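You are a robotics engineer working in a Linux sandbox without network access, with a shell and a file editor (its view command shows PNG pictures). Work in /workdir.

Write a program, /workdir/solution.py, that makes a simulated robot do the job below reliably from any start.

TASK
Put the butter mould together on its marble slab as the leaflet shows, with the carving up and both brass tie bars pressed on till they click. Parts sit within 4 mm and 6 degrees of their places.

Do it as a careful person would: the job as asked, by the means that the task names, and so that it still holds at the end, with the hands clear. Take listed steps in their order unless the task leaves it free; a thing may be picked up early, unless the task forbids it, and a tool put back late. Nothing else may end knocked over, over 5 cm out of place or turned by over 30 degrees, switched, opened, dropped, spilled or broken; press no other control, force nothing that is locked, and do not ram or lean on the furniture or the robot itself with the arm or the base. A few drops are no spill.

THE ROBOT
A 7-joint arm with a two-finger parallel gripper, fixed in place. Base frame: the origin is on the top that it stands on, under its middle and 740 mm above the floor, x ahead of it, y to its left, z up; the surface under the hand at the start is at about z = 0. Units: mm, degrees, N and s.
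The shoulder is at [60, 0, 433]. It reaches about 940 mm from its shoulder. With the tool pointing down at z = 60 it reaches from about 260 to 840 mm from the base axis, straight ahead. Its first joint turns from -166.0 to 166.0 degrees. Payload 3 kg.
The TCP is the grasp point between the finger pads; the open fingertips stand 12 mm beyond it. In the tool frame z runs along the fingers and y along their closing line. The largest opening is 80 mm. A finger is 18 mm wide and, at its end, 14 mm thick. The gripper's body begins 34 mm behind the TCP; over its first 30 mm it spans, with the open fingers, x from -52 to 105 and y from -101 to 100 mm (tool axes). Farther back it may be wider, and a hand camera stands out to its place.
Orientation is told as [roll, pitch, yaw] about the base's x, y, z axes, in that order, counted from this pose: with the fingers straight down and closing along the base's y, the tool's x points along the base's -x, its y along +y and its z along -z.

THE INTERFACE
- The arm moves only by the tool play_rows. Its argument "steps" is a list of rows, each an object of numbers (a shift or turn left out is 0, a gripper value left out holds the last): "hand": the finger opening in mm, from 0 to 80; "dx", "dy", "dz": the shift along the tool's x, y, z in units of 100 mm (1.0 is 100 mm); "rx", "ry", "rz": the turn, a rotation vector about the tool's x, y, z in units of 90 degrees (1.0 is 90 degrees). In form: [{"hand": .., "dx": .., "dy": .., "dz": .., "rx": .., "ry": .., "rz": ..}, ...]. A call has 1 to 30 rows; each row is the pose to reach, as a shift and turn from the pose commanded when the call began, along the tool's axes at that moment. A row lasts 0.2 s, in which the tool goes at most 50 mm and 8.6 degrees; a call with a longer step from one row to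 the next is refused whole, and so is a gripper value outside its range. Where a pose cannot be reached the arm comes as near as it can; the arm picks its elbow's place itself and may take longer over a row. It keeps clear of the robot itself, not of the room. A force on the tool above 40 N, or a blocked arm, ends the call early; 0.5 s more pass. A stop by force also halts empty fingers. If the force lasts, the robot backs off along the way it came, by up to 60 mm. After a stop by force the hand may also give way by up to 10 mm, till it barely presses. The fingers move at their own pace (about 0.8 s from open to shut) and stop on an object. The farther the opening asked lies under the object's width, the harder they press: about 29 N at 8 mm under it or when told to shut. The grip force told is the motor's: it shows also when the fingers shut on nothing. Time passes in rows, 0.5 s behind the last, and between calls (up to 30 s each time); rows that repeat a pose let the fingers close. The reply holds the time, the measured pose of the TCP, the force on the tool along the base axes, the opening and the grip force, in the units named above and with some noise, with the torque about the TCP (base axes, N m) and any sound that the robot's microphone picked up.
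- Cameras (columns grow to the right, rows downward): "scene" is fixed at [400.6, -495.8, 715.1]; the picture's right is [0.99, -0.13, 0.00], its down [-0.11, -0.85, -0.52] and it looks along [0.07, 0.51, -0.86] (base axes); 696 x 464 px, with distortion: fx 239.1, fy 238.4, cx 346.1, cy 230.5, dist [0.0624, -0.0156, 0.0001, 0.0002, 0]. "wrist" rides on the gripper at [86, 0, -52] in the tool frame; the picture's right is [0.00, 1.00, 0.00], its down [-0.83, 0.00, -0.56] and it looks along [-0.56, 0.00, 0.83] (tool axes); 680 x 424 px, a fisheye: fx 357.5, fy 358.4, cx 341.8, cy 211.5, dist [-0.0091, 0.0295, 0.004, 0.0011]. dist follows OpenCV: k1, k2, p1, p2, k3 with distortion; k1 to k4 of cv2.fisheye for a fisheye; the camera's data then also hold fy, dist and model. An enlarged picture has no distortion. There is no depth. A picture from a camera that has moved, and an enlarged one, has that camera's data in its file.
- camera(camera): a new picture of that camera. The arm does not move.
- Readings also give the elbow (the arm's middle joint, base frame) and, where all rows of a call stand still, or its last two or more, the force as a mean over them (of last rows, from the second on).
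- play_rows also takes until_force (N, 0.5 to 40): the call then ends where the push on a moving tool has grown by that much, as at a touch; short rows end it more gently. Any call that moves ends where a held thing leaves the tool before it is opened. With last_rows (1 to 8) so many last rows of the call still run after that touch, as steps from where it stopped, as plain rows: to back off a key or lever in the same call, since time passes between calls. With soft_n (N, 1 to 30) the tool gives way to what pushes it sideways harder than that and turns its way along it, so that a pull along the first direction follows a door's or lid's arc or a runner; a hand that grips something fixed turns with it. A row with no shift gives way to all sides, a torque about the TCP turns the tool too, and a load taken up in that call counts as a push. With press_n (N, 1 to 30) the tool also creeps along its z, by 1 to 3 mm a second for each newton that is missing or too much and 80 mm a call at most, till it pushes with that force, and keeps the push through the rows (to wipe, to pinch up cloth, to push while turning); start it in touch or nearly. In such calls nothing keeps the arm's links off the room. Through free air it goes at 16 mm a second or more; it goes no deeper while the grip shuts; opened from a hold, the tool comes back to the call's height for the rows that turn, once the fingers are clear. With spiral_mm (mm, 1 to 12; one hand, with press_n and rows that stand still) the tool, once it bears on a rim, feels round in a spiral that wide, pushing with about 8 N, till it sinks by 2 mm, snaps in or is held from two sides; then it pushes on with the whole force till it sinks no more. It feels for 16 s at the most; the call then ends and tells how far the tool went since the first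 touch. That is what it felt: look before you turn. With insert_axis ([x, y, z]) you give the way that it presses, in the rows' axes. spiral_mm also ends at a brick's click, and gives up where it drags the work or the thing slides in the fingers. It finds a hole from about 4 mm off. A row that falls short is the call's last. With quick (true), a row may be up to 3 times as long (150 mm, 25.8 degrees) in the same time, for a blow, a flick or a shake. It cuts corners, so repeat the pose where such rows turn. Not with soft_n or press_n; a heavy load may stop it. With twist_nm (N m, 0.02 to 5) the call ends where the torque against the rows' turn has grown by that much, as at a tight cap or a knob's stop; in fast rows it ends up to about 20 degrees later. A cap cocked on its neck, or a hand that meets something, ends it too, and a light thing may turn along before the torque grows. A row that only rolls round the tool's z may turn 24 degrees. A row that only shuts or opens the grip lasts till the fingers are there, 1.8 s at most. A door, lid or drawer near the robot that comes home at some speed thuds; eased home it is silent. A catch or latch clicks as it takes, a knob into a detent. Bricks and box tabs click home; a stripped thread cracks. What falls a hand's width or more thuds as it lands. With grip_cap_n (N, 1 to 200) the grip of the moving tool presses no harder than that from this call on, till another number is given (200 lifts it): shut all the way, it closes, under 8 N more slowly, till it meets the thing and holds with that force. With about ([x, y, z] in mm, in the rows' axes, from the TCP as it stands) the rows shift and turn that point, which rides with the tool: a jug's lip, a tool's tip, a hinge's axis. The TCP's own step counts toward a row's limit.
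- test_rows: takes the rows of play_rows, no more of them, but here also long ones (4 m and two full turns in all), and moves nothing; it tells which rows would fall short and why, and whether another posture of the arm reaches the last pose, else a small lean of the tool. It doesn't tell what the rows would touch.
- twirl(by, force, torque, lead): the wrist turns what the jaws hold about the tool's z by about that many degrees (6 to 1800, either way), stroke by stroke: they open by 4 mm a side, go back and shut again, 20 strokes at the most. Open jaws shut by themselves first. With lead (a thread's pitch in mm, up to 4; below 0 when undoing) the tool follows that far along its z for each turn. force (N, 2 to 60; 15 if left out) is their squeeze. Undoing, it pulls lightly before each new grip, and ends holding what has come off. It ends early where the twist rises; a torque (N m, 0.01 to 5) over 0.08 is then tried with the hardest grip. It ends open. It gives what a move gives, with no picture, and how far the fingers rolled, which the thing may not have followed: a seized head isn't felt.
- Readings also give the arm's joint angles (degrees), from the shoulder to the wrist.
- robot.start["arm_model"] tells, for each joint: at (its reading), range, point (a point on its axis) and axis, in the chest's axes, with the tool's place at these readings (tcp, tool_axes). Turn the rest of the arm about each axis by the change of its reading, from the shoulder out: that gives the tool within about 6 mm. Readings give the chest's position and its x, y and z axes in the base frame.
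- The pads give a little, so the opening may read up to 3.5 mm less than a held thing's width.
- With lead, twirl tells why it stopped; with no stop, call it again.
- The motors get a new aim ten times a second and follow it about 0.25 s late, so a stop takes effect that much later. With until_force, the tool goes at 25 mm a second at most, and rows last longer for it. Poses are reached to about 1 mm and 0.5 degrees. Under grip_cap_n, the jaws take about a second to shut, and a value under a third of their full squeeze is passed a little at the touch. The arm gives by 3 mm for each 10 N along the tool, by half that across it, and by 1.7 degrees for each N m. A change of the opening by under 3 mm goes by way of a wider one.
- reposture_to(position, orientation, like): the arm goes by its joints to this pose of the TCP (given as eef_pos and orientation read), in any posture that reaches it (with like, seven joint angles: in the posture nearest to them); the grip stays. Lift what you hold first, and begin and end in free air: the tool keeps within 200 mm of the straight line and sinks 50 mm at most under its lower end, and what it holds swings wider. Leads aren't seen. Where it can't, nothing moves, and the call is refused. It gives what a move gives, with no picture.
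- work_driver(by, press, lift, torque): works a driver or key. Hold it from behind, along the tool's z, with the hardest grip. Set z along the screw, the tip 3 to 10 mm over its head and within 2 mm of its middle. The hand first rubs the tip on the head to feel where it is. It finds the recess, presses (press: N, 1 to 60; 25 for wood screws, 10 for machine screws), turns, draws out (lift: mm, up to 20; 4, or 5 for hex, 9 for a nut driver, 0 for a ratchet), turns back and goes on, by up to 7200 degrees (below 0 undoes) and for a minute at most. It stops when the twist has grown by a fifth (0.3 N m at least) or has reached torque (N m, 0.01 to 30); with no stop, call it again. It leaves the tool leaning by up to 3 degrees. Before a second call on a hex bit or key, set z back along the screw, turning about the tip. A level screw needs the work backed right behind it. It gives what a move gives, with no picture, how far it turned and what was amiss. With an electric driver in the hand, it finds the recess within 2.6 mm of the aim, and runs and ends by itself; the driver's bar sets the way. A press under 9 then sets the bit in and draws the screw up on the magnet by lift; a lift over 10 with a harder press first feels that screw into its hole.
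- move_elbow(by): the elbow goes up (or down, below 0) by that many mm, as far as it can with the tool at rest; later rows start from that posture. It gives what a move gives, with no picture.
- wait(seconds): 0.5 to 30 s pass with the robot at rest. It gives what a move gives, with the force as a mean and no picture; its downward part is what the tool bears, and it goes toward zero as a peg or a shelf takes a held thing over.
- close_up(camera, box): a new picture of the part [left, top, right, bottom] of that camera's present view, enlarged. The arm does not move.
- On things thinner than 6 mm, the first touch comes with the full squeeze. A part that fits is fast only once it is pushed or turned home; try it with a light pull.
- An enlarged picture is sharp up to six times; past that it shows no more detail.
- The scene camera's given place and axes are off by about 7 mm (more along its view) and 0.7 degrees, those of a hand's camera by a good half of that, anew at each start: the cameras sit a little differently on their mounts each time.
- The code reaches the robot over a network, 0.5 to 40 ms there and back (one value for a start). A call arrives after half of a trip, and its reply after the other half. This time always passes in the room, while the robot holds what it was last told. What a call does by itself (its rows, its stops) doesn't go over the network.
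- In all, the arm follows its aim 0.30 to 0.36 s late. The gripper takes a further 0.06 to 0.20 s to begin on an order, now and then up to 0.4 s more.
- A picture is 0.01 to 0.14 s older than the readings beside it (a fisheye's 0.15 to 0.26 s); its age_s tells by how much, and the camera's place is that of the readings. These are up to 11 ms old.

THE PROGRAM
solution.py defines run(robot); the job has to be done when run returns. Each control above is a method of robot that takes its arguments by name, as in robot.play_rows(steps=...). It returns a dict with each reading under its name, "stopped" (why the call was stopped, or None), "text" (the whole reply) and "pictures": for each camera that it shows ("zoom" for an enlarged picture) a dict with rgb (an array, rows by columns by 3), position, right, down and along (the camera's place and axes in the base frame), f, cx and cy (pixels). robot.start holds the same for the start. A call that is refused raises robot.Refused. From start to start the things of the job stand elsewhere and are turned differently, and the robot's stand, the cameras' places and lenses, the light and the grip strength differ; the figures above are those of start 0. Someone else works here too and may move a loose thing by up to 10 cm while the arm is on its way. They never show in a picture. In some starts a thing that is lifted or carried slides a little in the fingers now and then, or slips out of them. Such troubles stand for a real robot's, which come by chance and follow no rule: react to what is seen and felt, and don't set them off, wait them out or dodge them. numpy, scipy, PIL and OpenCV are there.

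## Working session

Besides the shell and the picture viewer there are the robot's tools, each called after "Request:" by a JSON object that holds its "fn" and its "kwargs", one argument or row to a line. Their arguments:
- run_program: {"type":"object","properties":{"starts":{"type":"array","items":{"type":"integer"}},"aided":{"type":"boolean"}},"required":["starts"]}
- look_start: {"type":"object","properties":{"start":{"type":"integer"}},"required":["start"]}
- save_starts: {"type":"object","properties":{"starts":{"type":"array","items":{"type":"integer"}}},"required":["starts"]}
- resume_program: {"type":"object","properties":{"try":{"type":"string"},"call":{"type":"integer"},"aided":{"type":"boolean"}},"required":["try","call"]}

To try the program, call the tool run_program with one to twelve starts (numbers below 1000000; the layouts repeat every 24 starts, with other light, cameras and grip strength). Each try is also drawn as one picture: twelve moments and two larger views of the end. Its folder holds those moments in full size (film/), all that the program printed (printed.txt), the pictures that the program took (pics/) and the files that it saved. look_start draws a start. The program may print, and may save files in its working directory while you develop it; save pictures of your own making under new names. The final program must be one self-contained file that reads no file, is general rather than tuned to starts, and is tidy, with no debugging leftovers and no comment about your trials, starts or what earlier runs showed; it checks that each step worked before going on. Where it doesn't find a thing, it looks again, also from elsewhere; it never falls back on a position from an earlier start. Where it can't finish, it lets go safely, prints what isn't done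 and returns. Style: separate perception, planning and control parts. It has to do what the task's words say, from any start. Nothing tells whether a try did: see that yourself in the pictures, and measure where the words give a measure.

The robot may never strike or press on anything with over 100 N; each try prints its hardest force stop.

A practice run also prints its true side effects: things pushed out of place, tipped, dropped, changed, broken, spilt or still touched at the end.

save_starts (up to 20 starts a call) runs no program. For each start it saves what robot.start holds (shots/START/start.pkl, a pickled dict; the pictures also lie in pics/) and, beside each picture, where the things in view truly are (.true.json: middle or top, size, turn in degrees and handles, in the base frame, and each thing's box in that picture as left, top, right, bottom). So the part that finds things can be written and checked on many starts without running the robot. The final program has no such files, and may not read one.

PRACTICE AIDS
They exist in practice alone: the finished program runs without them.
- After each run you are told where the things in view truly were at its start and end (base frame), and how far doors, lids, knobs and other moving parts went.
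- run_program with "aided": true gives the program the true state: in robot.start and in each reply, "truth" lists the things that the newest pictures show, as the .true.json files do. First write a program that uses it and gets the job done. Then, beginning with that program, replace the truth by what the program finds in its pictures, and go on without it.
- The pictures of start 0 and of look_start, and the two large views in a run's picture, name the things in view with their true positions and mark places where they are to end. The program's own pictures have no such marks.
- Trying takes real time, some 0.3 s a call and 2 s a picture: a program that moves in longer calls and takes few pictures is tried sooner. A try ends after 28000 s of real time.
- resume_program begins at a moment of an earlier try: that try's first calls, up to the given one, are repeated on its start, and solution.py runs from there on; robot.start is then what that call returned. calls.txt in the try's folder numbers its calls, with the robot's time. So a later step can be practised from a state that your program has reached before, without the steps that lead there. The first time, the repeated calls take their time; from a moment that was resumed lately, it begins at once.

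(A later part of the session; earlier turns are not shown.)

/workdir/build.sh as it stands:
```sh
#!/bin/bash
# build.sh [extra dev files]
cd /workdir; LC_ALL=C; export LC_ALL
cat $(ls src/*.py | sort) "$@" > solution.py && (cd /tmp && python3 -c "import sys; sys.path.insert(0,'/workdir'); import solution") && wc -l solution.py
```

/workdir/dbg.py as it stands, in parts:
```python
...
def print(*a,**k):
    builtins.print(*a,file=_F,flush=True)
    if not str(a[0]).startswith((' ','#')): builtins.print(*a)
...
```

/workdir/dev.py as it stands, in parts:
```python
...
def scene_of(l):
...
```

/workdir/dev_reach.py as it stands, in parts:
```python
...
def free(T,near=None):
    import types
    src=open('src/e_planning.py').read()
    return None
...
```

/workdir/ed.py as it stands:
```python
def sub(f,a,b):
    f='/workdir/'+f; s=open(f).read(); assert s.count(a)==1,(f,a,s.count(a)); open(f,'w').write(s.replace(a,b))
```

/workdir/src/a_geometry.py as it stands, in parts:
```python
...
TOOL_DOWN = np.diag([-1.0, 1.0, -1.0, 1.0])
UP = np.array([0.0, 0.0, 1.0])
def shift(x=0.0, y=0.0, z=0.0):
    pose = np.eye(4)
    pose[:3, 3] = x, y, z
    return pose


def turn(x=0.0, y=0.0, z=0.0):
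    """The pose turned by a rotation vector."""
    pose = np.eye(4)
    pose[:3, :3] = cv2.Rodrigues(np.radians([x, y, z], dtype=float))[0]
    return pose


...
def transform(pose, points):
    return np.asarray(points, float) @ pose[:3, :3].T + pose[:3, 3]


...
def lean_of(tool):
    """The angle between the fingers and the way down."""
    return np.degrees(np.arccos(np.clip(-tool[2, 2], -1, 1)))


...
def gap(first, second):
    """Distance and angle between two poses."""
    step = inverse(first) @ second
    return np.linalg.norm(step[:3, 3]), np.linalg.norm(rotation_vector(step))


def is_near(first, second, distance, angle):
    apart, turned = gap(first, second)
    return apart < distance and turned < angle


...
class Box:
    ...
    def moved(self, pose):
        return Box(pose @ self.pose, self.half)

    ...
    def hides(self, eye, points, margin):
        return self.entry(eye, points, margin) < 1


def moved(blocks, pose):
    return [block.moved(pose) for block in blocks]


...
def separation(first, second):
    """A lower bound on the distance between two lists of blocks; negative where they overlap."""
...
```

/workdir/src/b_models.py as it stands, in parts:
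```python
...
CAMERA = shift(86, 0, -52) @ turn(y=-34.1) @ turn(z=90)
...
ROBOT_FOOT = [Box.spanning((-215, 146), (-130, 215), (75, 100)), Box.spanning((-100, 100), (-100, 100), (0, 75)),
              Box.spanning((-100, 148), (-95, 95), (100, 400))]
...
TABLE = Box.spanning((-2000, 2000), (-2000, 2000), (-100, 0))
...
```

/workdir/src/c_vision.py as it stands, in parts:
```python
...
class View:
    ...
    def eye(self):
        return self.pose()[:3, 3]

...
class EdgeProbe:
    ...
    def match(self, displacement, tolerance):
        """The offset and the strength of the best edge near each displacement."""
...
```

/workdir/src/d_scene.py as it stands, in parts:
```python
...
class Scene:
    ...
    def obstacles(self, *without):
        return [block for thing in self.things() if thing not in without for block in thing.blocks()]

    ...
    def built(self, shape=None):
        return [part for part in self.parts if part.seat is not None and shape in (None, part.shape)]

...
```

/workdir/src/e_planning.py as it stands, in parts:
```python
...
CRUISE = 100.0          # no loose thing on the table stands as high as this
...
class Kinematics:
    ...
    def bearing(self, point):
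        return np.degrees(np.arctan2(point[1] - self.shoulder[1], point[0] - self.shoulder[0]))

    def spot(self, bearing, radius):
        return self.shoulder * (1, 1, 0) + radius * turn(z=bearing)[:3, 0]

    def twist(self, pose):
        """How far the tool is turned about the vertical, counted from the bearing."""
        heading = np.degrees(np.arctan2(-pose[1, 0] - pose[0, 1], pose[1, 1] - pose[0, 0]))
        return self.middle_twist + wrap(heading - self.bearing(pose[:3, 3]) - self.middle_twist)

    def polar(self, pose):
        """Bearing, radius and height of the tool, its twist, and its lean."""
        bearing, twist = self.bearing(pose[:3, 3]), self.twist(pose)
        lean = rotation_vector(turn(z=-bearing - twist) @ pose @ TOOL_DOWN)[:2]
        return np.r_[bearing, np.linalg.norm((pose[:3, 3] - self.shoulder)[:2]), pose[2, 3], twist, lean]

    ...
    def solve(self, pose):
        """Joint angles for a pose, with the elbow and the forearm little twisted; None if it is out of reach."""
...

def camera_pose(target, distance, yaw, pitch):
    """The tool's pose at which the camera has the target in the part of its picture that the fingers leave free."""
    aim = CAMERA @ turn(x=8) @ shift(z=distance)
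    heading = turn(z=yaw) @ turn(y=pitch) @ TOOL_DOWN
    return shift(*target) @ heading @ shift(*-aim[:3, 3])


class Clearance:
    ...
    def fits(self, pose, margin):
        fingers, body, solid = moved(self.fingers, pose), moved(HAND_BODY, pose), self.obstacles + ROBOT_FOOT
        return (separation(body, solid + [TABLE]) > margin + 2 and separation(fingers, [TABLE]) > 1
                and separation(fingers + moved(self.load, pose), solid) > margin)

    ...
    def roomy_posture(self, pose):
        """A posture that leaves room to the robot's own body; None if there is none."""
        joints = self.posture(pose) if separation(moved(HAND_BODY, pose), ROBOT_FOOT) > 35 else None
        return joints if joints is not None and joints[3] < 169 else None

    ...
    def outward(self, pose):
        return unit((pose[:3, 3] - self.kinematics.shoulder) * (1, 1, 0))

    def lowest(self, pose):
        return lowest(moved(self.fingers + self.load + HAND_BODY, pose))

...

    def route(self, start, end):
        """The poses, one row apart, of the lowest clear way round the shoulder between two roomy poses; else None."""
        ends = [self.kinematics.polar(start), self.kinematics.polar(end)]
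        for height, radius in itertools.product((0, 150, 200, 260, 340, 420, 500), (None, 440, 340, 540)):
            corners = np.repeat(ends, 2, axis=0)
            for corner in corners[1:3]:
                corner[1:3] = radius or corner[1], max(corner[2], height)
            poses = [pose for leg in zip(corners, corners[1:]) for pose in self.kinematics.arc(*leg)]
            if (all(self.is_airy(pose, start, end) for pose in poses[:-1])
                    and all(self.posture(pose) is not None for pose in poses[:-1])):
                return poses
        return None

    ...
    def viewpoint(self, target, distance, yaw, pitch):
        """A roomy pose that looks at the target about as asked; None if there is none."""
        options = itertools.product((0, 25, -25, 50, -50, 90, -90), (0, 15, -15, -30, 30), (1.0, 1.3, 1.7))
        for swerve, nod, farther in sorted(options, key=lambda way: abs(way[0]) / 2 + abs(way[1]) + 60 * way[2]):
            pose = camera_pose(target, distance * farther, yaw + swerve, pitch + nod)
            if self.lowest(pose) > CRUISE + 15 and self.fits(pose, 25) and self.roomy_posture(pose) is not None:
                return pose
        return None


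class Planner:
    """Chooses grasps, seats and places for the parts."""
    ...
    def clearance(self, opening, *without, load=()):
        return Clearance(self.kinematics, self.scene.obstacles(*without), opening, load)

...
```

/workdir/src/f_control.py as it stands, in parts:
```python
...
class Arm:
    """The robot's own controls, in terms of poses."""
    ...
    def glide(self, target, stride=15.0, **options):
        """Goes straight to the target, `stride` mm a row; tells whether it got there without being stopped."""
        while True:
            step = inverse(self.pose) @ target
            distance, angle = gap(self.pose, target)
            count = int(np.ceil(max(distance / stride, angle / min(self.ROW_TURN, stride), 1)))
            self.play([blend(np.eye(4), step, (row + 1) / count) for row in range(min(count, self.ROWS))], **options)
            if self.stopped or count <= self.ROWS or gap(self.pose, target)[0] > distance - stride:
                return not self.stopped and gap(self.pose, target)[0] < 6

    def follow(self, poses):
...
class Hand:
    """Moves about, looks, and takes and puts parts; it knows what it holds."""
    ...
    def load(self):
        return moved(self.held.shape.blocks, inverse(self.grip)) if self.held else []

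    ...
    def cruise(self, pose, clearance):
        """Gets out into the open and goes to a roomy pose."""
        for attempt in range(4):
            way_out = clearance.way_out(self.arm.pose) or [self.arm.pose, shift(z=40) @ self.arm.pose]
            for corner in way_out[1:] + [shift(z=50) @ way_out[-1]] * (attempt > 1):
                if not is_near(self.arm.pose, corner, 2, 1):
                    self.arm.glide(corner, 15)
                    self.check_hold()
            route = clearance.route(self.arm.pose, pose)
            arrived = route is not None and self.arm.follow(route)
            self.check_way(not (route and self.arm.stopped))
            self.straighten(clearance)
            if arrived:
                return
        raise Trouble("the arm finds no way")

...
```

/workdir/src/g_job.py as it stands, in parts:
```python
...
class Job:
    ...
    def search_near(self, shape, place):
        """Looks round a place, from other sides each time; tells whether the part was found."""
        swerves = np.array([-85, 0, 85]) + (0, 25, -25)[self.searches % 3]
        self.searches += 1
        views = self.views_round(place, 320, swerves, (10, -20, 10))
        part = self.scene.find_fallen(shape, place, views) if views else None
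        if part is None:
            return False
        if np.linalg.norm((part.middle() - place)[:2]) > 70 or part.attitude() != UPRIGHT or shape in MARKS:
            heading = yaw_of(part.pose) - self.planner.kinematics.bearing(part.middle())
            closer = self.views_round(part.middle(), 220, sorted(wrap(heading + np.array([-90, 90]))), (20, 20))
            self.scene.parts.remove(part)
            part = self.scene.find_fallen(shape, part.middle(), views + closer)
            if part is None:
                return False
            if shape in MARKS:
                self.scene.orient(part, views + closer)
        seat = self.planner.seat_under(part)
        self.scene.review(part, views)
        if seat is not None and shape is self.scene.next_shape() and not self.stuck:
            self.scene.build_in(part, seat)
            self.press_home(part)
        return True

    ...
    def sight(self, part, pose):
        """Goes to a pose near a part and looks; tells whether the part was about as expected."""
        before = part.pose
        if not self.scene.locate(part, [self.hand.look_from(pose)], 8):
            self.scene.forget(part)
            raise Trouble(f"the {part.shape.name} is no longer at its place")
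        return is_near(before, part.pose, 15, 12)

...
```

```bash
cd /workdir && for s in 2 3 6 19; do echo "=== $s"; grep -v "lower ->" runs/019_start$s/log.txt | grep -n -B4 -A12 "Trying" | cut -c1-260 | head -70; done
```

```text
=== 2
8-     scene: marble slab [242. 527.  -0.] 2, leaflet [439. 484.   0.] -87, board stand [178. 742.  -0.] -89, side board [179. 762.   6.] -179, side board [177. 814.   6.] -179, end board [179. 670.   6.] 1, end board [181. 713.   6.] 1, tie bar [359. 336.   0
9-#62 t93 take(G(carved plate at [137.5 331.4] grip [ 0.  0. 15.] [0. 0. 0.] roll 0))
10-     carved plate -> True [ 1.   1.1  0.   0.  -0.  -0. ] sup 0.92 n255 d0.1
11-   #74 play_rows pos [135.9, 332.7, 100.8] op 0.0: stopped in row 7: the held thing left the tool; the commanded pose is now the measured one
12:Trying again: the carved plate slipped out of the fingers
13-#76 t126 search(carved plate, [135.8 333.3  20. ])
14-     fallen carved plate -> [136.4 333.6   8. ] att 0 up [  0.   0. 100.] true ([135.0, 335.0, 8.0], 0, [0.0, 16.0])
15-     fallen carved plate -> [136.3 333.6   8. ] att 2 up [   0.   -0. -100.] true ([135.0, 335.0, 8.0], 0, [0.0, 16.0])
16-     orient ['0.00', '0.34'] up [  0.   0. 100.]
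17-#94 t164 take(G(carved plate at [136.3 333.6] grip [ 0.  0. 15.] [0. 0. 0.] roll 0))
18-     carved plate -> True [ 0.3  0.1  0.   0.  -0.  -0.1] sup 0.92 n253 d0.1
19-#106 t198 line_up(P([ 0.  0. 24.] 180))
20-     carved plate -> True [-0.1  0.8  0.3  0.2  0.  -0.3] sup 0.81 n260 d0.4
21-     mould -> True [ 0.3 -0.4 -0.1] z0.2 sup 0.89 n204 d0.2
22-     carved plate -> True [ 0.  -0.   0.  -0.   0.1  0. ] sup 0.82 n262 d0.4
23-     mould -> True [-0.1  0.3  0. ] z0.1 sup 0.90 n194 d0.2
24-#127 t221 insert(P([ 0.  0. 24.] 180))
--
72-     tie bar -> True [-0.1 -0.   0.   0.1 -0.5 -0.1] sup 0.90 n96 d0.5
73-     mould -> True [-0.1  0.1 -0. ] z-0.1 sup 0.75 n743 d0.1
74-#315 t526 insert(P([-75.   0.  76.] 90))
75-   #317 play_rows pos [166.3, 524.3, 93.2] op 15.8: heard: snap | stopped in row 6: F, as far along as the tool got
76:Trying again: the hand was held up on its way
77-#321 t539 take(G(tie bar at [358.7 336.3] grip [ 0.  0. 15.] [0. 0. 0.] roll 0))
78-     tie bar -> True [-1.3 -2.  -0.   0.   0.  -0.2] sup 0.86 n115 d0.2
79-   #333 play_rows pos [360.4, 338.0, 38.9] op 0.0: stopped in row 7: the held thing left the tool; the commanded pose is now the measured one
80:Trying again: the tie bar slipped out of the fingers
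81-#335 t563 search(tie bar, [360.5 338.1  20. ])
82-     fallen tie bar -> [360.4 337.9   8. ] att 2 up [  -0. -100.    0.] true ([359.0, 339.0, 8.0], 0, [0.0, 16.0])
83-     fallen tie bar -> [360.4 338.3   8. ] att 2 up [  -0.   -0. -100.] true ([359.0, 339.0, 8.0], 0, [0.0, 16.0])
84-     orient ['-0.11', '-0.06', '0.00', '0.00'] up [ -0.   0. 100.]
85-#362 t614 take(G(tie bar at [360.4 338.3] grip [ 0.  0. 15.] [  0.   0. 180.] roll 0))
86-     tie bar -> True [-0.2 -0.2  0.  -0.  -0.  -0. ] sup 0.86 n115 d0.2
87-#374 t646 line_up(P([75.  0. 76.] -90))
88-     tie bar -> True [-0.8  0.9  0.2 -0.3  0.3 -0.5] sup 0.86 n93 d0.6
89-     mould -> True [-0.4  1.3  0.1] z0.7 sup 0.70 n902 d0.1
90-     tie bar -> True [ 0.  -0.1 -0.1  0.   0.2 -0.1] sup 0.96 n96 d0.7
91-     mould -> True [-0.1  0.2  0. ] z0.4 sup 0.68 n767 d0.1
92-#388 t662 insert(P([75.  0. 76.] -90))
93-   #390 play_rows pos [316.2, 529.8, 91.7] op 16.0: heard: snap | stopped in row 7: F, as far along as the tool got
94:Trying again: the hand was held up on its way
95-#394 t675 take(G(butter press at [366.6 207.2] grip [ 0.  0. 62.] [ -0.  -0. -90.] roll 0))
96-     butter press -> True [ 1.2 -2.  -0.   0.  -0.  -0.4] sup 0.84 n249 d0.2
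97-#407 t697 line_up(P([ 0.  0. 40.] 180))
98-     butter press -> True [-0.4 -0.6 -1.  -0.4 -0.4  2.6] sup 0.68 n232 d0.3
99-     mould -> True [-0.1 -1.5 -0.1] z0.5 sup 0.64 n717 d0.2
100-     butter press -> True [-0.1  0.2  0.   0.3 -0.1  0.1] sup 0.77 n232 d0.3
101-     mould -> True [-0.1  0.1 -0. ] z0.5 sup 0.63 n741 d0.1
102-#426 t718 insert(P([ 0.  0. 40.] 180))
103-     mould -> True [ 0.3  0.2 -0. ] z0.6 sup 0.64 n962 d0.1
104-     seating [ 0.2 -0.6 -2.7  0.2 -0.3 -0.3] sup 0.70 n124 d0.5
105-#434 t735 inspect()
106-     mould -> True [ 0.1 -0.1  0. ] z-0.4 sup 0.62 n1702 d0.1
=== 3
52-     seating [ 0.2 -0.   1.2  0.  -0.6 -0.6] sup 0.67 n74 d1.2
53-#226 t349 take(G(end board at [245.9 278.8] grip [12.  0. 52.] [0. 0. 0.] roll 0))
54-     end board -> True [ 0.7  2.5 -0.  -0.   0.  -0.7] sup 0.79 n74 d0.4
55-   #237 play_rows pos [244.4, 291.3, 143.3] op 0.2: stopped in row 1: the held thing left the tool; the commanded pose is now the measured one
56:Trying again: the end board slipped out of the fingers
57-#237 t367 search(end board, [244.3 278.7  20. ])
58-     fallen end board -> [113.5 262.5  11. ] att 2 up [ -0. 100.   0.] true ([244.0, 279.0, 32.0], 0, [6.0, 58.0])
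59-     fallen end board -> [243.9 279.3  32. ] att 0 up [ -0.   0. 100.] true ([244.0, 279.0, 32.0], 0, [6.0, 58.0])
60-#256 t405 take(G(end board at [243.9 279.3] grip [-12.   0.  52.] [  0.   0. 180.] roll 0))
61-     end board -> True [-0.2 -1.   0.   0.  -0.   0.1] sup 0.78 n74 d0.4
62-#267 t434 line_up(P([-60.   0.  24.] 90))
63-     end board -> True [-0.8  0.1 -0.2  1.2  0.4 -1. ] sup 0.67 n96 d0.5
64-     mould -> True [ 0.1 -0.8  0. ] z0.2 sup 0.74 n612 d0.1
65-     end board -> True [-0.1 -0.   0.3  0.3 -0.4  0. ] sup 0.70 n95 d0.6
66-     mould -> True [ 0.1 -0.  -0. ] z0.4 sup 0.78 n609 d0.1
67-#281 t448 insert(P([-60.   0.  24.] 90))
68-     mould -> True [ 0.2  0.4 -0.1] z0.7 sup 0.79 n628 d0.1
=== 6
73-     seating [-1.2 -0.2 -0.5  0.1  0.9 -0.1] sup 0.58 n122 d0.7
74-#298 t484 take(G(tie bar at [  30.8 -175.1] grip [-24.    0.   19.5] [-46.6   0.  173.9] roll 0))
75-     tie bar -> True [-0.7 -1.7  0.   0.  -0.  -0.2] sup 0.96 n108 d0.2
76-   #313 play_rows pos [24.2, -200.2, 94.4] op 0.0: stopped in row 7: the held thing left the tool; the commanded pose is now the measured one
77:Trying again: the tie bar slipped out of the fingers
78-#315 t516 search(tie bar, [  30.7 -176.7   20. ])
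79-   #330 play_rows pos [2.3, -178.6, 463.0] op 0.0: out of reach, approached as far as the arm can: row 18 (row 18: the arm would meet the robot's body; short by 17.0 mm and 7.0 degrees)
80-   #331 REFUSED reposture_to it found no way there; nothing moved
81-     fallen tie bar -> [  32.1 -187.7    9.5] att 2 up [-17.  25. -95.] true ([31.0, -188.0, 8.0], 0, [0.0, 16.0])
82-     fallen tie bar -> [  32.3 -188.5    6. ] att 2 up [ -3.  99. -11.] true ([31.0, -188.0, 8.0], 0, [0.0, 16.0])
83-     orient ['-0.33', '-0.07', '0.00', '0.00'] up [-3. 11. 99.]
84-#343 t588 take(G(tie bar at [  33.1 -188.5] grip [-0.3  0.  21.3] [ -31.3    0.  -177.3] roll 0))
85-     tie bar -> True [ 8.2 -0.   0.2  0.  -0.  -0.2] sup 0.73 n129 d0.5
86-   #356 play_rows pos [29.6, -196.6, 43.7] op 0.1: stopped in row 7: the held thing left the tool; the commanded pose is now the measured one
87:Trying again: the tie bar slipped out of the fingers
88-#358 t628 search(tie bar, [  31.  -197.1   20. ])
89-     fallen tie bar -> [  33.9 -188.7    8. ] att 2 up [   0.   -0. -100.] true ([33.0, -187.0, 8.0], 0, [0.0, 16.0])
90-     fallen tie bar -> [  34.  -188.3    8. ] att 2 up [   0. -100.   -0.] true ([33.0, -187.0, 8.0], 0, [0.0, 16.0])
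91-     orient ['0.00', '0.00', '-0.05', '-0.07'] up [  0.  -0. 100.]
92-#381 t677 take(G(tie bar at [  34.  -188.3] grip [-12.    0.   19.5] [-46.6   0.  173.9] roll 0))
93-     tie bar -> True [-0.   0.1  0.   0.  -0.   0.1] sup 0.98 n108 d0.2
94-#392 t709 line_up(P([75.  0. 76.] 90))
95-     tie bar -> True [ 0.4  0.3 -1.2 -0.4  0.9  0.6] sup 0.91 n53 d1.2
96-     mould -> True [-0.1 -0.5  0.2] z1.0 sup 0.77 n662 d0.1
97-     tie bar -> True [ 0.   0.4 -0.6 -0.4  0.4  0.3] sup 0.89 n53 d1.2
98-     mould -> True [-0.2 -0.1 -0.1] z0.6 sup 0.74 n574 d0.1
99-#411 t732 insert(P([75.  0. 76.] 90))
=== 19
7-     butter press -> True [ 0.3  0.   0.   0.  -0.   0.2] sup 0.74 n761 d0.1
8-     scene: marble slab [420.  53.  -0.] 52, leaflet [ 520. -131.    0.] -132, board stand [590. 318.  -0.] -158, side board [288. 186.   0.] -121, side board [609. 325.   6.] 111, end board [523. 292.   6.] 111, end board [564. 307.   6.] 111, tie bar [ 153
9-#64 t100 take(G(butter press at [ 318.  -144.8] grip [ 0.  0. 62.] [  0.   0. -45.] roll 0))
10-     butter press -> False [0. 0. 0. 0. 0. 0.] sup 0.74 n761 d0.1
11:Trying again: the butter press is no longer at its place
12-#70 t139 search(butter press, [ 318.  -144.8   20. ])
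13-     fallen butter press -> [ 245.2 -109.7    5.9] att 0 up [  0.  -0. 100.] true ([244.0, -110.0, 37.0], 0, [0.0, 74.0])
14-     fallen butter press -> [ 245.1 -109.9    5.9] att 0 up [ -0.   0. 100.] true ([244.0, -110.0, 37.0], 0, [0.0, 74.0])
15-#93 t187 take(G(butter press at [ 245.1 -109.9] grip [ 0.  0. 62.] [ 15.7  15.7 -89. ] roll 0))
16-     butter press -> True [-0.5 -0.3 -0.   0.   0.   0. ] sup 0.74 n136 d0.2
17-#103 t234 put_aside()
18-     butter press -> True [ 0.5 -0.5 -0.3  0.1 -0.  -0. ] sup 0.72 n204 d0.3
19-#111 t246 put_down(P([ 244.4 -273.5    0. ] 60))
20-#117 t260 pull(Pull(carved plate at [206.1  -7.2] by [  65.  -112.6]))
21-     carved plate -> True [-0.7 -0.6  0.   0.  -0.  -0.2] sup 0.80 n335 d0.1
22-#128 t300 search(carved plate, [ 271.2 -120.7   20. ])
23-     fallen carved plate -> [ 269.7 -118.     8. ] att 2 up [  -0.   -0. -100.] true ([268.0, -118.0, 8.0], 0, [0.0, 16.0])
```

```bash
cd /workdir && sed -n 76,86p runs/019_start11/calls.txt | cut -c1-220; cat dev_plan.py | head -40; ls runs/019_start2; du -sh runs
```

```text
76 153.0 s play_rows
77 154.7 s play_rows
78 156.3 s play_rows
79 160.1 s play_rows
80 161.2 s wait
81 161.2 s camera
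82 167.1 s play_rows
83 172.2 s play_rows
84 178.1 s play_rows
85 180.5 s play_rows
86 182.1 s play_rows
from dev import *
import json
def true_scene(n):
    th=layout(n)
    for f in glob.glob('runs/0*_start%d/survey.pkl'%n): th+= [t for w in pickle.load(open(f,'rb'))[0] for t in w['truth']]
    sc=Scene(); seen=[]; sc.is_table=lambda p:True
    for t in th:
        if any(u['name']==t['name'] and np.linalg.norm(np.subtract(u['centre'],t['centre']))<10 for u in seen): continue
        seen.append(t); T=true_pose(t)
        if 'slab' in t['name']: sc.set_slab(T)
        elif 'leaflet' in t['name']: sc.leaflet=Thing(LEAFLET,T@shift(y=-97))
        elif 'stand' in t['name']: sc.stand=Thing(STAND,T)
        else: sc.parts.append(Thing(SH[t['name']],T))
    return sc

def plan_layout(n,K):
    sc=true_scene(n); P=Planner(K,sc); out=[]; t0=time.time()
    def reach(pose,opening,part=None,load=()):
        C=P.clearance(opening,part,load=load); l=C.way_out(pose); return l
    for shape in (PLATE,SIDE,SIDE,END,END,BAR,BAR,PRESS):
        if not sc.loose(shape): out.append('--'); continue
        note=''; g=None
        for k in range(6):
            gs=[g for g in map(P.grasp_for_seat,sc.loose(shape)) if g]
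            if gs: g=min(gs,key=lambda g:g.awkwardness); break
            part=sc.loose(shape)[0]; m=P.way_to_take(part); away=None
            if m is None: m=P.blocker(part); away=part.pose[:3,3]
            if m is None: break
            if isinstance(m,Pull):
                note+='[pull %d lean %d at %s%s]'%(np.linalg.norm(m.step[:3,3]),np.degrees(np.arccos(-m.touch[2,2])),transform(m.touch,(0,0,12))[:2].round(),'' if reach(shift(z=40)@part.pose@m.touch,0) else '!!landing'); part.pose=m.step@part.pose
            else:
                pl=P.parking(m.part,m.grip,away); note+='[park %s %s]'%(m.part.shape.name,None if pl is None else pl[:2,3].round())
                if pl is None: break
                m.part.pose=m.part.shape.righted(pl)
        if not g: out.append('!!FAIL '+shape.name+note); part=sc.loose(shape)[0]; part.seat=[s for s in HANDLING[shape].seats if sc.is_free(s,shape)][0]; sc.set_slab(sc.slab.pose); continue
        seat=P.seat_for(g.part,g.grip); H=HANDLING[shape]
        load=moved(shape.blocks,inverse(g.grip))
        l1=reach(g.hover(),g.opening()); l2=reach(shift(z=HOVER)@g.pick(),g.width(),g.part,load)
        l3=reach(shift(z=H.entry+GATE)@sc.slab.pose@seat@g.grip,g.width(),g.part,load)
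        if any(l is None for l in(l1,l2,l3)): note+='!!landing%s'%[l is not None for l in(l1,l2,l3)]
calls.txt
falls.pkl
film.png
log.txt
looks.pkl
printed.txt
solution.py
345M	runs
```

```bash
cd /workdir && export OMP_NUM_THREADS=1 OPENBLAS_NUM_THREADS=1 && cat > t5.py <<'E'
from dev import *
L=pickle.load(open('runs/019_start11/looks.pkl','rb'))
l=L[-1]; print(l['n'],l['tool'][:3,3],l['by'])
K=Kinematics(pickle.load(open('shots/11/start.pkl','rb')))
sc,_=scene_of(l); P=Planner(K,sc); C=P.clearance(0)
t=np.array([250.3,-77.8,20]); b=K.bearing(t); print(K.shoulder,K.low,K.high)
prev=None
for sw,p in ((-85,10),(0,-20),(85,10)):
    v=C.viewpoint(t,320,b+sw,p); print(v[:3,3],K.polar(v),K.solve(v))
E
python3 t5.py
```

```text
81 [ 275.2 -120.1  256.1] ['search_near', 'views_round', 'look_at', 'look_from']
[ 60.1  -0.1 433.1] [-160.  -96. -160.   36. -160.  -29. -203.] [160.  96. 160. 173. 160. 175. 113.]
[ 277.27 -119.69  256.47] [-28.84 247.92 256.47 -28.38   0.    25.  ] [-32.82 -19.82  -1.84 167.08  10.58  56.42  15.09]
[-150.5    85.93  183.14] [157.78 227.5  183.14 180.    -0.   -50.  ] [ 157.78   10.84    0.    152.55    0.     66.61 -179.99]
[300.31  19.42 235.52] [  4.65 241.   235.52  58.13   0.    40.  ] [ 18.49 -10.39   2.61 164.97 -28.9   60.71 -19.5 ]
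```

```bash
cd /workdir && export OMP_NUM_THREADS=1 OPENBLAS_NUM_THREADS=1 && cat > e1.py <<'E'
from ed import sub
sub('src/e_planning.py','''        options = itertools.product((0, 25, -25, 50, -50, 90, -90), (0, 15, -15, -30, 30), (1.0, 1.3, 1.7))
        for swerve, nod, farther in sorted(options, key=lambda way: abs(way[0]) / 2 + abs(way[1]) + 60 * way[2]):
            pose = camera_pose(target, distance * farther, yaw + swerve, pitch + nod)
            if self.lowest(pose) > CRUISE + 15 and self.fits(pose, 25) and self.roomy_posture(pose) is not None:
                return pose
        return None
''','''        options = itertools.product((0, 25, -25, 50, -50, 90, -90, 180), (0, 15, -15, -30, 30), (1.0, 1.3, 1.7))
        for swerve, nod, farther in sorted(options, key=lambda way: abs(way[0]) / 2 + abs(way[1]) + 60 * way[2]):
            pose = camera_pose(target, distance * farther, yaw + swerve, pitch + nod)
            bearing, radius = self.kinematics.polar(pose)[:2]
            if (radius > 230 and abs(bearing - self.kinematics.bearing(target)) < 60 and abs(bearing) < 135
                    and pitch + nod > -40 and self.lowest(pose) > CRUISE + 15 and self.fits(pose, 25)
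                    and not any(block.hides((pose @ CAMERA)[:3, 3], target[None], 0)[0] for block in ROBOT_FOOT)
                    and self.roomy_posture(pose) is not None):
                return pose
        return None
''')
sub('src/f_control.py','''            if self.stopped or count <= self.ROWS or gap(self.pose, target)[0] > distance - stride:
                return not self.stopped and gap(self.pose, target)[0] < 6
''','''            left = gap(self.pose, target)[0]
            if self.stopped or (left < 6 and count <= self.ROWS) or left > distance - stride:
                return not self.stopped and left < 6
''')
sub('src/f_control.py','''        for attempt in range(4):
            way_out = clearance.way_out(self.arm.pose) or [self.arm.pose, shift(z=40) @ self.arm.pose]
            for corner in way_out[1:] + [shift(z=50) @ way_out[-1]] * (attempt > 1):
                if not is_near(self.arm.pose, corner, 2, 1):
''','''        for attempt in range(4):
            way_out = clearance.way_out(self.arm.pose) or [self.arm.pose, shift(z=40) @ self.arm.pose]
            for corner in way_out[1:] + (clearance.sidestep(way_out[-1]) if attempt else []):
                if not is_near(self.arm.pose, corner, 2, 1):
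''')
sub('src/e_planning.py','''    def route(self, start, end):
''','''    def sidestep(self, pose):
        """A pose, if there is one, a little nearer to the middle of the arm's range."""
        radius, height = self.kinematics.polar(pose)[1:3]
        out, up = np.clip((460 - radius, 350 - height), -60, 60)
        steps = (shift(*(share * out * self.outward(pose) + up * UP)) @ pose for share in (1, 0))
        return [step for step in steps if self.fits(step, 10)][:1]

    def route(self, start, end):
''')
E
python3 e1.py && cat > t6.py <<'E'
from dev import *
L=pickle.load(open('runs/019_start11/looks.pkl','rb'))
l=L[-1]
K=Kinematics(pickle.load(open('shots/11/start.pkl','rb')))
sc,_=scene_of(l); sc.parts=[]; sc.leaflet=None; P=Planner(K,sc); C=P.clearance(0)
for r,b in ((150,0),(180,-100),(200,-22),(260,60),(400,0),(700,0),(830,10),(900,0)):
  t=K.spot(b,r)+20*UP; out=[]
  for sw,p in ((-85,10),(0,-20),(85,10)):
    v=C.viewpoint(t,320,b+sw,p)
    if v is None: out.append('None'); continue
    e=transform(turn(z=-b),[(v@CAMERA)[:3,3]-t])[0]; out.append('%s tw%.0f'%(e.round(),K.twist(v)))
  print(r,b,out)
E
python3 t6.py
```

```text
150 0 ['[ 63. -44. 311.] tw-20', '[   0. -280.  155.] tw140', '[ 163. -163.  222.] tw156']
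180 -100 ['[ 63. -44. 311.] tw-22', '[231.  -0. 222.] tw180', '[ 38.  67. 311.] tw38']
200 -22 ['[  7. -77. 311.] tw-58', '[  -0. -280.  155.] tw132', '[  7.  77. 311.] tw58']
260 60 ['[ -3.   5. 320.] tw-51', '[   0. -231.  222.] tw117', '[ -3.  -5. 320.] tw51']
400 0 ['[ -8.  88. 307.] tw-87', '[-148. -177.  222.] tw68', '[ -8. -88. 307.] tw87']
700 0 ['[ -8.  88. 307.] tw-86', '[-231.    0.  222.] tw0', '[ -8. -88. 307.] tw86']
830 10 ['[-83. 143. 274.] tw-65', '[-231.   -0.  222.] tw0', '[  2.  -6. 320.] tw107']
900 0 ['[-189.  132.  222.] tw-40', '[-231.    0.  222.] tw0', '[-54.  54. 311.] tw130']
```

```bash
cd /workdir && export OMP_NUM_THREADS=1 OPENBLAS_NUM_THREADS=1 && cat > e1.py <<'E'
from ed import sub
sub('src/e_planning.py','''def camera_pose(target, distance, yaw, pitch):
    """The tool's pose at which the camera has the target in the part of its picture that the fingers leave free."""
    aim = CAMERA @ turn(x=8) @ shift(z=distance)
    heading = turn(z=yaw) @ turn(y=pitch) @ TOOL_DOWN
    return shift(*target) @ heading @ shift(*-aim[:3, 3])
''','''def camera_pose(target, distance, yaw, pitch, spin):
    """The tool's pose at which the camera has the target in the part of its picture that the fingers leave free.

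    `spin` turns the hand about the line of sight.
    """
    aim = CAMERA @ turn(x=8) @ shift(z=distance)
    heading = turn(z=yaw) @ turn(y=pitch) @ TOOL_DOWN @ turn(*spin * aim[:3, 2])
    return shift(*target) @ heading @ shift(*-aim[:3, 3])
''')
sub('src/e_planning.py','''        options = itertools.product((0, 25, -25, 50, -50, 90, -90, 180), (0, 15, -15, -30, 30), (1.0, 1.3, 1.7))
        for swerve, nod, farther in sorted(options, key=lambda way: abs(way[0]) / 2 + abs(way[1]) + 60 * way[2]):
            pose = camera_pose(target, distance * farther, yaw + swerve, pitch + nod)
''','''        options = itertools.product((0, 25, -25, 50, -50, 90, -90, 180), (0, 15, -15, -30, 30), (0, 35, -35, 70, -70),
                                    (1.0, 1.3, 1.7))
        for swerve, nod, spin, farther in sorted(options, key=lambda way: np.abs(way) @ (0.5, 1, 0.2, 60)):
            pose = camera_pose(target, distance * farther, yaw + swerve, pitch + nod, spin)
''')
sub('src/e_planning.py','''                    and pitch + nod > -40 and self.lowest''','''                    and lean_of(pose) < 46 and self.lowest''')
E
python3 e1.py && sed -i 's/((-85,10),(0,-20),(85,10))/((-100,0),(0,-15),(100,0))/' t6.py && time python3 t6.py
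```

```text
150 0 ['[ 81. 115. 287.] tw-71', '[   0. -210.  241.] tw64', '[  81. -115.  287.] tw71']
180 -100 ['[ 24. 139. 287.] tw-53', '[  0. 210. 241.] tw-90', '[  24. -139.  287.] tw53']
200 -22 ['[ 24. 139. 287.] tw-52', '[   0. -210.  241.] tw88', '[  24. -139.  287.] tw52']
260 60 ['[ 24. 139. 287.] tw-79', '[-62.   0. 314.] tw0', '[  24. -139.  287.] tw79']
400 0 ['[ 24. 139. 287.] tw-108', '[-141.    0.  287.] tw0', '[  24. -139.  287.] tw108']
700 0 ['[ 24. 139. 287.] tw-104', '[-210.    0.  241.] tw0', '[  24. -139.  287.] tw104']
830 10 ['[ 24. 139. 287.] tw189', '[-210.   -0.  241.] tw0', '[  24. -139.  287.] tw136']
900 0 ['[-36. 136. 287.] tw-110', '[-210.    0.  241.] tw0', '[ -36. -136.  287.] tw110']
real	0m2.264s
user	0m1.956s
sys	0m0.283s
```

```bash
cd /workdir && export OMP_NUM_THREADS=1 OPENBLAS_NUM_THREADS=1 && sed -i 's/views = self.views_round(place, 320, swerves, (10, -20, 10))/views = self.views_round(place, 320, swerves, (0, -15, 0))/; s/swerves = np.array(\[-85, 0, 85\])/swerves = np.array([-100, 0, 100])/' src/g_job.py && python3 - <<'E'
import pickle
for r in ('018_start3','017_start2'):
  try: L=pickle.load(open('runs/%s/looks.pkl'%r,'rb'))
  except Exception as e: print(e); continue
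  for t in L[-1]['truth']:
    if 'side' in t['name']: print(t)
E
cat > drop.py <<'E'


# ---- DEV ONLY: forced drops
import zlib
_DROP={'rng':None,'left':None,'hand':None,'seen':{}}
_ODDS={'carved plate':0.3,'side board':0.8,'end board':0.6,'tie bar':0.5,'butter press':0.6}
_take=Hand.take
def _take2(self,grasp):
    if _DROP['rng'] is None: _DROP['rng']=np.random.default_rng(zlib.crc32(self.scene.slab.pose.tobytes()))
    r=_DROP['rng']; key=(grasp.part.shape.name,len(self.scene.built())); _DROP['hand']=self; _DROP['left']=None
    if key not in _DROP['seen'] and sum(_DROP['seen'].values())<4:
        _DROP['seen'][key]=r.random()<_ODDS[key[0]]
        if _DROP['seen'][key]: _DROP['left']=int(r.integers(10,34))
    _take(self,grasp)
Hand.take=_take2
_play=Arm.play
def _play2(self,steps,hand=None,**o):
    H=_DROP['hand']
    if H is None or H.held is None or _DROP['left'] is None or hand is not None or o: return _play(self,steps,hand,**o)
    k=_DROP['left']
    if k>=len(steps): _DROP['left']-=len(steps); return _play(self,steps,hand,**o)
    _DROP['left']=None; r=_DROP['rng']
    if k: _play(self,steps[:k])
    part=moved(H.load(),self.pose); room=separation(part,H.scene.obstacles(H.held)+[TABLE])
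    tilt=r.normal(0,1,3)*(7,7,0)*(room>30)
    tilt*=min(1,16/max(np.linalg.norm(tilt),1e-6))
    if tilt.any(): _play(self,[turn(*tilt*s) for s in (.33,.66,1)])
    print('     FORCED DROP %s at %s room %.0f tilt %s'%(H.held.shape.name,self.pose[:3,3],room,tilt))
    _play(self,[np.eye(4)]*3,min(80,self.opening+10)); _play(self,[np.eye(4)]*4,0); self.stopped='forced'
Arm.play=_play2
E
./build.sh dbg.py drop.py
```

```text
{'name': 'grooved side board', 'centre': [364.0, 361.0, 9.0], 'size': [170.0, 18.0, 52.0], 'yaw': -172.0, 'tilt': 90, 'foot_top_z': [0.0, 18.0]}
{'name': 'grooved side board', 'centre': [405.0, 210.0, 50.0], 'size': [170.0, 18.0, 52.0], 'yaw': -2.0, 'tilt': 0, 'foot_top_z': [24.0, 76.0]}
{'name': 'grooved side board', 'centre': [244.0, 489.0, 50.0], 'size': [170.0, 18.0, 52.0], 'yaw': 3.0, 'tilt': 0, 'foot_top_z': [24.0, 76.0]}
{'name': 'grooved side board', 'centre': [179.0, 759.0, 27.0], 'size': [170.0, 18.0, 52.0], 'yaw': -179.0, 'tilt': 90, 'foot_top_z': [18.0, 36.0]}
2568 solution.py
```

Request:
{"fn": "run_program", "kwargs": {
  "starts": [0,4,7,11],
  "aided": true
}}

```text
start 0: the program ran to its end; ended at 1184 s after 669 calls; force stops 0; side effects: none; picture: runs/020_start0/film.png
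truly, at the start (base frame, mm): marble slab middle [324.0, 112.0, 43.0], turned 135.0 degrees; carved plate middle [229.0, -33.0, 8.0], turned -141.0 degrees; grooved side board middle [574.0, 355.0, 32.0], turned 138.0 degrees; dark end board middle [507.0, 280.0, 32.0], turned -132.0 degrees; grooved side board middle [539.0, 316.0, 32.0], turned 138.0 degrees; dark end board middle [478.0, 247.0, 32.0], turned -132.0 degrees; butter press middle [386.0, -247.0, 37.0], turned 66.0 degrees; brass tie bar middle [180.0, -217.0, 8.0], turned -162.0 degrees; brass tie bar middle [108.0, -327.0, 8.0], turned 56.0 degrees; board stand middle [526.0, 301.0, 9.0], turned -132.0 degrees
truly, at the end (base frame, mm): marble slab middle [323.0, 112.0, 43.0], turned 135.0 degrees; carved plate middle [323.0, 112.0, 32.0], turned -45.0 degrees; grooved side board middle [295.0, 84.0, 50.0], turned -45.0 degrees; dark end board middle [280.0, 154.0, 50.0], turned 135.0 degrees; grooved side board middle [351.0, 140.0, 50.0], turned 135.0 degrees; dark end board middle [364.0, 70.0, 50.0], turned 135.0 degrees; butter press middle [322.0, 111.0, 77.0], turned 136.0 degrees; brass tie bar middle [270.0, 165.0, 84.0], turned 136.0 degrees; brass tie bar middle [376.0, 59.0, 84.0], turned 135.0 degrees; board stand middle [528.0, 302.0, 9.0], turned -132.0 degrees; butter mould leaflet middle [627.0, -67.0, 133.0], turned -127.0 degrees
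Trying again: the side board slipped out of the fingers
Trying again: the side board slipped out of the fingers
Trying again: the tie bar slipped out of the fingers
Trying again: the fingers missed the tie bar
Trying again: the tie bar is no longer at its place
Trying again: the tie bar slipped out of the fingers
The butter mould is put together.
END calls 669 t 1184.3 cpu 132

start 4: the program ran to its end; ended at 1058 s after 619 calls; force stops 0; side effects: none; picture: runs/020_start4/film.png
truly, at the start (base frame, mm): marble slab middle [347.0, 88.0, 43.0], turned -67.0 degrees; carved plate middle [245.0, -92.0, 8.0], turned -42.0 degrees; grooved side board middle [594.0, 296.0, 32.0], turned 170.0 degrees; dark end board middle [577.0, 198.0, 32.0], turned -100.0 degrees; grooved side board middle [585.0, 245.0, 32.0], turned 170.0 degrees; dark end board middle [569.0, 154.0, 32.0], turned -100.0 degrees; butter press middle [216.0, -226.0, 37.0], turned 176.0 degrees; brass tie bar middle [306.0, -394.0, 8.0], turned -139.0 degrees; brass tie bar middle [19.0, -229.0, 8.0], turned -131.0 degrees; butter mould leaflet middle [616.0, -110.0, 133.0], turned -141.0 degrees
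truly, at the end (base frame, mm): marble slab middle [346.0, 88.0, 43.0], turned -67.0 degrees; carved plate middle [346.0, 88.0, 32.0], turned 114.0 degrees; grooved side board middle [382.0, 104.0, 50.0], turned 113.0 degrees; dark end board middle [369.0, 32.0, 50.0], turned -65.0 degrees; grooved side board middle [310.0, 72.0, 50.0], turned -67.0 degrees; dark end board middle [322.0, 143.0, 50.0], turned -65.0 degrees; butter press middle [346.0, 88.0, 77.0], turned 113.0 degrees; brass tie bar middle [376.0, 19.0, 84.0], turned 113.0 degrees; brass tie bar middle [317.0, 157.0, 84.0], turned -67.0 degrees; board stand middle [582.0, 228.0, 9.0], turned -100.0 degrees; butter mould leaflet middle [616.0, -110.0, 133.0], turned -141.0 degrees
Trying again: the tie bar slipped out of the fingers
Trying again: the fingers missed the tie bar
Trying again: the tie bar is no longer at its place
Trying again: the slab was not found again
The butter mould is put together.
END calls 619 t 1058.3 cpu 111

start 7: the program ran to its end; ended at 3814 s after 1771 calls; force stops 0; side effects: none; picture: runs/020_start7/film.png
truly, at the start (base frame, mm): marble slab middle [410.0, 144.0, 43.0], turned -36.0 degrees; carved plate middle [252.0, 30.0, 8.0], turned -116.0 degrees; grooved side board middle [839.0, 259.0, 26.0], turned 153.0 degrees; dark end board middle [581.0, 269.0, 32.0], turned -140.0 degrees; grooved side board middle [617.0, 300.0, 32.0], turned 130.0 degrees; dark end board middle [547.0, 241.0, 32.0], turned -140.0 degrees; butter press middle [372.0, -103.0, 37.0], turned -121.0 degrees; brass tie bar middle [277.0, -237.0, 8.0], turned -111.0 degrees; brass tie bar middle [97.0, -314.0, 8.0], turned -123.0 degrees; butter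 mould leaflet middle [652.0, -131.0, 133.0], turned -130.0 degrees; board stand middle [602.0, 287.0, 9.0], turned -140.0 degrees
truly, at the end (base frame, mm): marble slab middle [410.0, 145.0, 43.0], turned -37.0 degrees; carved plate middle [410.0, 145.0, 32.0], turned -36.0 degrees; grooved side board middle [433.0, 177.0, 50.0], turned -37.0 degrees; dark end board middle [582.0, 307.0, 5.0], turned -74.0 degrees; grooved side board middle [387.0, 113.0, 50.0], turned -37.0 degrees; dark end board middle [361.0, 181.0, 50.0], turned 144.0 degrees; butter press middle [369.0, -106.0, 37.0], turned -123.0 degrees; brass tie bar middle [277.0, -237.0, 8.0], turned -111.0 degrees; brass tie bar middle [97.0, -314.0, 8.0], turned -123.0 degrees; board stand middle [581.0, 448.0, 9.0], turned -157.0 degrees
Trying again: the side board slipped out of the fingers
Trying again: the side board slipped out of the fingers
Trying again: the side board is no longer at its place
Trying again: no side board was found
Trying again: no side board was found
Trying again: no side board was found
Trying again: no side board was found
Trying again: no side board was found
Trying again: the hand was held up on its way
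Trying again: the hand was held up on its way
Trying again: the end board is no longer at its place
Trying again: the end board is no longer at its place
Trying again: the end board slipped out of the fingers
Trying again: the end board cannot be reached
Trying again: the end board cannot be reached
Trying again: the end board cannot be reached
Trying again: the end board cannot be reached
Trying again: the end board cannot be reached
Trying again: the end board cannot be reached
Trying again: the end board cannot be reached
Trying again: the end board cannot be reached
Trying again: the end board cannot be reached
Trying again: the end board cannot be reached
Trying again: the end board cannot be reached
Trying again: the end board cannot be reached
Trying again: the end board cannot be reached
Not done: 1 end board not in place; 2 tie bar not in place; 1 butter press not in place; the last check
END calls 1771 t 3814.3 cpu 1014

start 11: the program ran to its end; ended at 2169 s after 1132 calls; force stops 0; side effects: none; picture: runs/020_start11/film.png
truly, at the start (base frame, mm): marble slab middle [490.0, 190.0, 43.0], turned -126.0 degrees; carved plate middle [200.0, 9.0, 8.0], turned 135.0 degrees; grooved side board middle [806.0, 423.0, 32.0], turned 137.0 degrees; dark end board middle [737.0, 351.0, 32.0], turned -133.0 degrees; grooved side board middle [519.0, 492.0, 26.0], turned 59.0 degrees; dark end board middle [707.0, 319.0, 32.0], turned -133.0 degrees; butter press middle [358.0, 16.0, 37.0], turned -144.0 degrees; brass tie bar middle [338.0, -141.0, 8.0], turned 6.0 degrees; brass tie bar middle [284.0, 125.0, 8.0], turned -65.0 degrees
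truly, at the end (base frame, mm): marble slab middle [491.0, 190.0, 43.0], turned -126.0 degrees; grooved side board middle [459.0, 212.0, 50.0], turned -126.0 degrees; dark end board middle [527.0, 238.0, 50.0], turned -125.0 degrees; grooved side board middle [523.0, 167.0, 50.0], turned 54.0 degrees; dark end board middle [456.0, 141.0, 50.0], turned 55.0 degrees; butter press middle [491.0, 189.0, 77.0], turned -127.0 degrees; brass tie bar middle [446.0, 129.0, 84.0], turned 54.0 degrees; brass tie bar middle [535.0, 251.0, 84.0], turned 54.0 degrees; butter mould leaflet middle [725.0, 27.0, 133.0], turned -149.0 degrees; board stand middle [773.0, 388.0, 9.0], turned -134.0 degrees
Trying again: the side board slipped out of the fingers
Trying again: the hand was held up on its way
Trying again: the side board is no longer at its place
Trying again: the hand was held up on its way
Trying again: the side board slipped out of the fingers
Trying again: the side board slipped out of the fingers
Trying again: the side board is no longer at its place
Trying again: the hand was held up on its way
Trying again: the side board slipped out of the fingers
Trying again: the side board is no longer at its place
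Trying again: the arm finds no way
Trying again: the hand was held up on its way
Trying again: no side board was found
Trying again: the end board is no longer at its place
The butter mould is put together.
END calls 1132 t 2168.8 cpu 358
```

```bash
cd /workdir && cat > lg.sh <<'E'
#!/bin/bash
# lg.sh run from to : condensed log between call numbers
grep -v "lower ->\|posture \|scene:" runs/$1/log.txt | awk -v a=${2:-0} -v b=${3:-99999} '{ if (match($0,/^ *#[0-9]+/)) { n=substr($0,RSTART,RLENGTH); gsub(/[ #]/,"",n); n+=0 } if (n>=a && n<=b) print }' | sed 's/the commanded pose is now the measured one//; s/out of reach, approached as far as the arm can: row [0-9]*//; s/  */ /g' | cut -c1-${W:-200}
E
chmod +x lg.sh; ./lg.sh 020_start7 100 900 | grep -v "mould -> True\|REFUSED" | head -130
```

```text
#100 t153 insert(P([ 0. 0. 24.] 0))
 seating [-0.1 -0.5 0.2 -0.1 0.5 0.1] sup 0.83 n321 d0.9
#106 t162 take(G(side board at [617.7 299.9] grip [-12. 0. 38.] [0. 0. 0.] roll 0))
 side board -> True [ 0.9 -0.7 -0. 0. 0. 0. ] sup 0.95 n207 d0.2
#117 t184 line_up(P([ 0. 39. 24.] 180))
 FORCED DROP side board at [605.8 276.4 141.7] room 45 tilt [ 4.3 6.4 -0. ]
Trying again: the side board slipped out of the fingers
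#124 t193 search(side board, [602.2 286.2 20. ])
 fallen side board -> [604.9 283.8 44. ] att 0 up [ -0. -0. 100.] true ([604.0, 283.0, 44.0], 0, [18.0, 70.0])
#137 t216 take(G(side board at [838.1 257.2] grip [30. -0. 38.] [ 15.7 -0. 179.3] roll 0))
 side board -> True [ 0.5 -2.7 0. -0. 0. -0.2] sup 0.95 n270 d0.2
#142 t235 take(G(side board at [604.9 283.8] grip [-74. 0. 38.] [0. 0. 0.] roll 0))
 side board -> True [ 0.9 -0.3 -0. -0. 0. 0.1] sup 0.94 n258 d0.2
#154 t259 line_up(P([ 0. 39. 24.] 180))
 side board -> True [-1.8 -0.1 0. -0.2 0.3 -0.4] sup 0.95 n70 d1.0
 side board -> True [ 0.3 -0. 0.1 -0.1 0.1 -0.1] sup 0.90 n72 d1.1
#173 t281 insert(P([ 0. 39. 24.] 180))
 seating [-0.5 0.2 0.2 -0.2 0.1 -0. ] sup 0.91 n244 d0.7
#182 t300 take(G(side board at [838.9 259.8] grip [12. -0. 38.] [ 31.3 -0. 177.3] roll 0))
 side board -> True [-0.1 -0.2 0. -0. 0. 0.1] sup 0.94 n260 d0.2
#192 t322 line_up(P([ 0. -39. 24.] 0))
 FORCED DROP side board at [635.2 241.1 146. ] room 50 tilt [0.9 6.5 0. ]
Trying again: the side board slipped out of the fingers
#199 t332 search(side board, [644.1 235.2 20. ])
 fallen side board -> [692.6 315.2 27. ] att 2 up [ 0. -100. 0.] true ([692.0, 314.0, 27.0], 90, [18.0, 36.0])
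 fallen side board -> [692.3 315. 27. ] att 2 up [ -0. -100. 0.] true ([692.0, 314.0, 27.0], 90, [18.0, 36.0])
#217 t366 take(G(side board at [680.6 291.7] grip [-0. -8. 26.] [ -33.8 -107.3 107.3] roll 0))
 side board -> True [-1.2 -0. -0. -0. -0. -0. ] sup 0.94 n218 d0.1
#230 t399 put_aside()
 side board -> True [ 0.9 1.2 -0.5 0.1 0.4 -0. ] sup 0.89 n101 d0.9
#238 t414 put_down(P([700.9 203.2 85. ] -30))
#250 t432 take(G(side board at [700.9 203.2] grip [-73. 0. 26.] [ -0. -135. -0.] roll 0))
 side board -> False [0. 0. 0. 0. 0. 0.] nofit 0.89/0.9 0.02/5.4
Trying again: the side board is no longer at its place
#258 t451 search(side board, [723.4 190.2 20. ])
 fallen side board -> None true ([778.0, 294.0, 201.0], 75, [145.0, 257.0])
#273 t483 survey()
 fallen side board -> None true ([82.0, -277.0, 222.0], 90, [184.0, 260.0])
 fallen side board -> None true ([520.0, 376.0, 186.0], 90, [130.0, 243.0])
 fallen side board -> None true ([387.0, 114.0, 50.0], 0, [24.0, 76.0])
Trying again: no side board was found
#351 t641 search(side board, None)
#351 t641 survey()
 fallen side board -> None true ([387.0, 114.0, 50.0], 0, [24.0, 76.0])
 fallen side board -> None true ([923.0, 320.0, 172.0], 128, [120.0, 225.0])
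 fallen side board -> None true ([633.0, 401.0, 188.0], 75, [130.0, 246.0])
 fallen side board -> None true ([387.0, 114.0, 50.0], 0, [24.0, 76.0])
Trying again: no side board was found
#443 t822 search(side board, None)
#443 t822 survey()
 fallen side board -> None true ([184.0, -521.0, 196.0], 90, [138.0, 253.0])
 fallen side board -> None true ([444.0, 280.0, 148.0], 89, [75.0, 221.0])
 fallen side board -> None true ([387.0, 114.0, 50.0], 0, [24.0, 76.0])
Trying again: no side board was found
#519 t968 search(side board, None)
#519 t968 survey()
 fallen side board -> None true ([461.0, 269.0, 157.0], 89, [84.0, 230.0])
 fallen side board -> None true ([661.0, 579.0, 159.0], 67, [86.0, 232.0])
 fallen side board -> None true ([566.0, 402.0, 182.0], 90, [123.0, 241.0])
 fallen side board -> None true ([387.0, 114.0, 50.0], 0, [24.0, 76.0])
Trying again: no side board was found
#611 t1164 search(side board, None)
#611 t1164 survey()
 fallen side board -> None true ([-56.0, -166.0, 184.0], 61, [114.0, 255.0])
 fallen side board -> None true ([89.0, -224.0, 149.0], 64, [63.0, 236.0])
 fallen side board -> None true ([547.0, 360.0, 162.0], 86, [81.0, 243.0])
 fallen side board -> None true ([387.0, 114.0, 50.0], 0, [24.0, 76.0])
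Trying again: no side board was found
#704 t1356 search(side board, None)
#704 t1356 survey()
 fallen side board -> None true ([471.0, 362.0, 153.0], 92, [72.0, 233.0])
 fallen side board -> None true ([610.0, 482.0, 167.0], 91, [81.0, 253.0])
 fallen side board -> None true ([588.0, 334.0, 152.0], 78, [62.0, 241.0])
 #786 play_rows pos [355.4, 12.3, 203.6] op 37.7: stopped in row 11: the held thing left the tool; 
Trying again: the hand was held up on its way
#787 t1536 search(side board, None)
#787 t1536 survey()
 fallen side board -> [596.6 433.6 8.9] att 2 up [ -1. -99. 15.] true ([387.0, 113.0, 50.0], 0, [24.0, 76.0])
 fallen side board -> None true ([387.0, 113.0, 50.0], 0, [24.0, 76.0])
 fallen side board -> [467. -43.5 9. ] att 2 up [ -0. -100. 0.] true ([467.0, -44.0, 9.0], 90, [0.0, 18.0])
 fallen side board -> [466.7 -43.2 9. ] att 2 up [ -0. -100. 0.] true ([467.0, -44.0, 9.0], 90, [0.0, 18.0])
#872 t1706 take(G(side board at [446.7 -59.8] grip [42.5 -7.7 26. ] [88.4 19.6 19.6] roll 0))
 side board -> True [ 0. -0. 0.1 -0. 0. -0. ] sup 0.95 n155 d0.2
#887 t1742 put_aside()
 side board -> True [-0.4 -1.5 -0.6 0.1 -0.3 0.1] sup 0.92 n91 d1.7
#892 t1751 put_down(P([498.8 -16.2 85. ] 180))
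#899 t1765 take(G(side board at [498.8 -16.2] grip [73. 0. 26.] [ 0. 45. 0.] roll 0))
```

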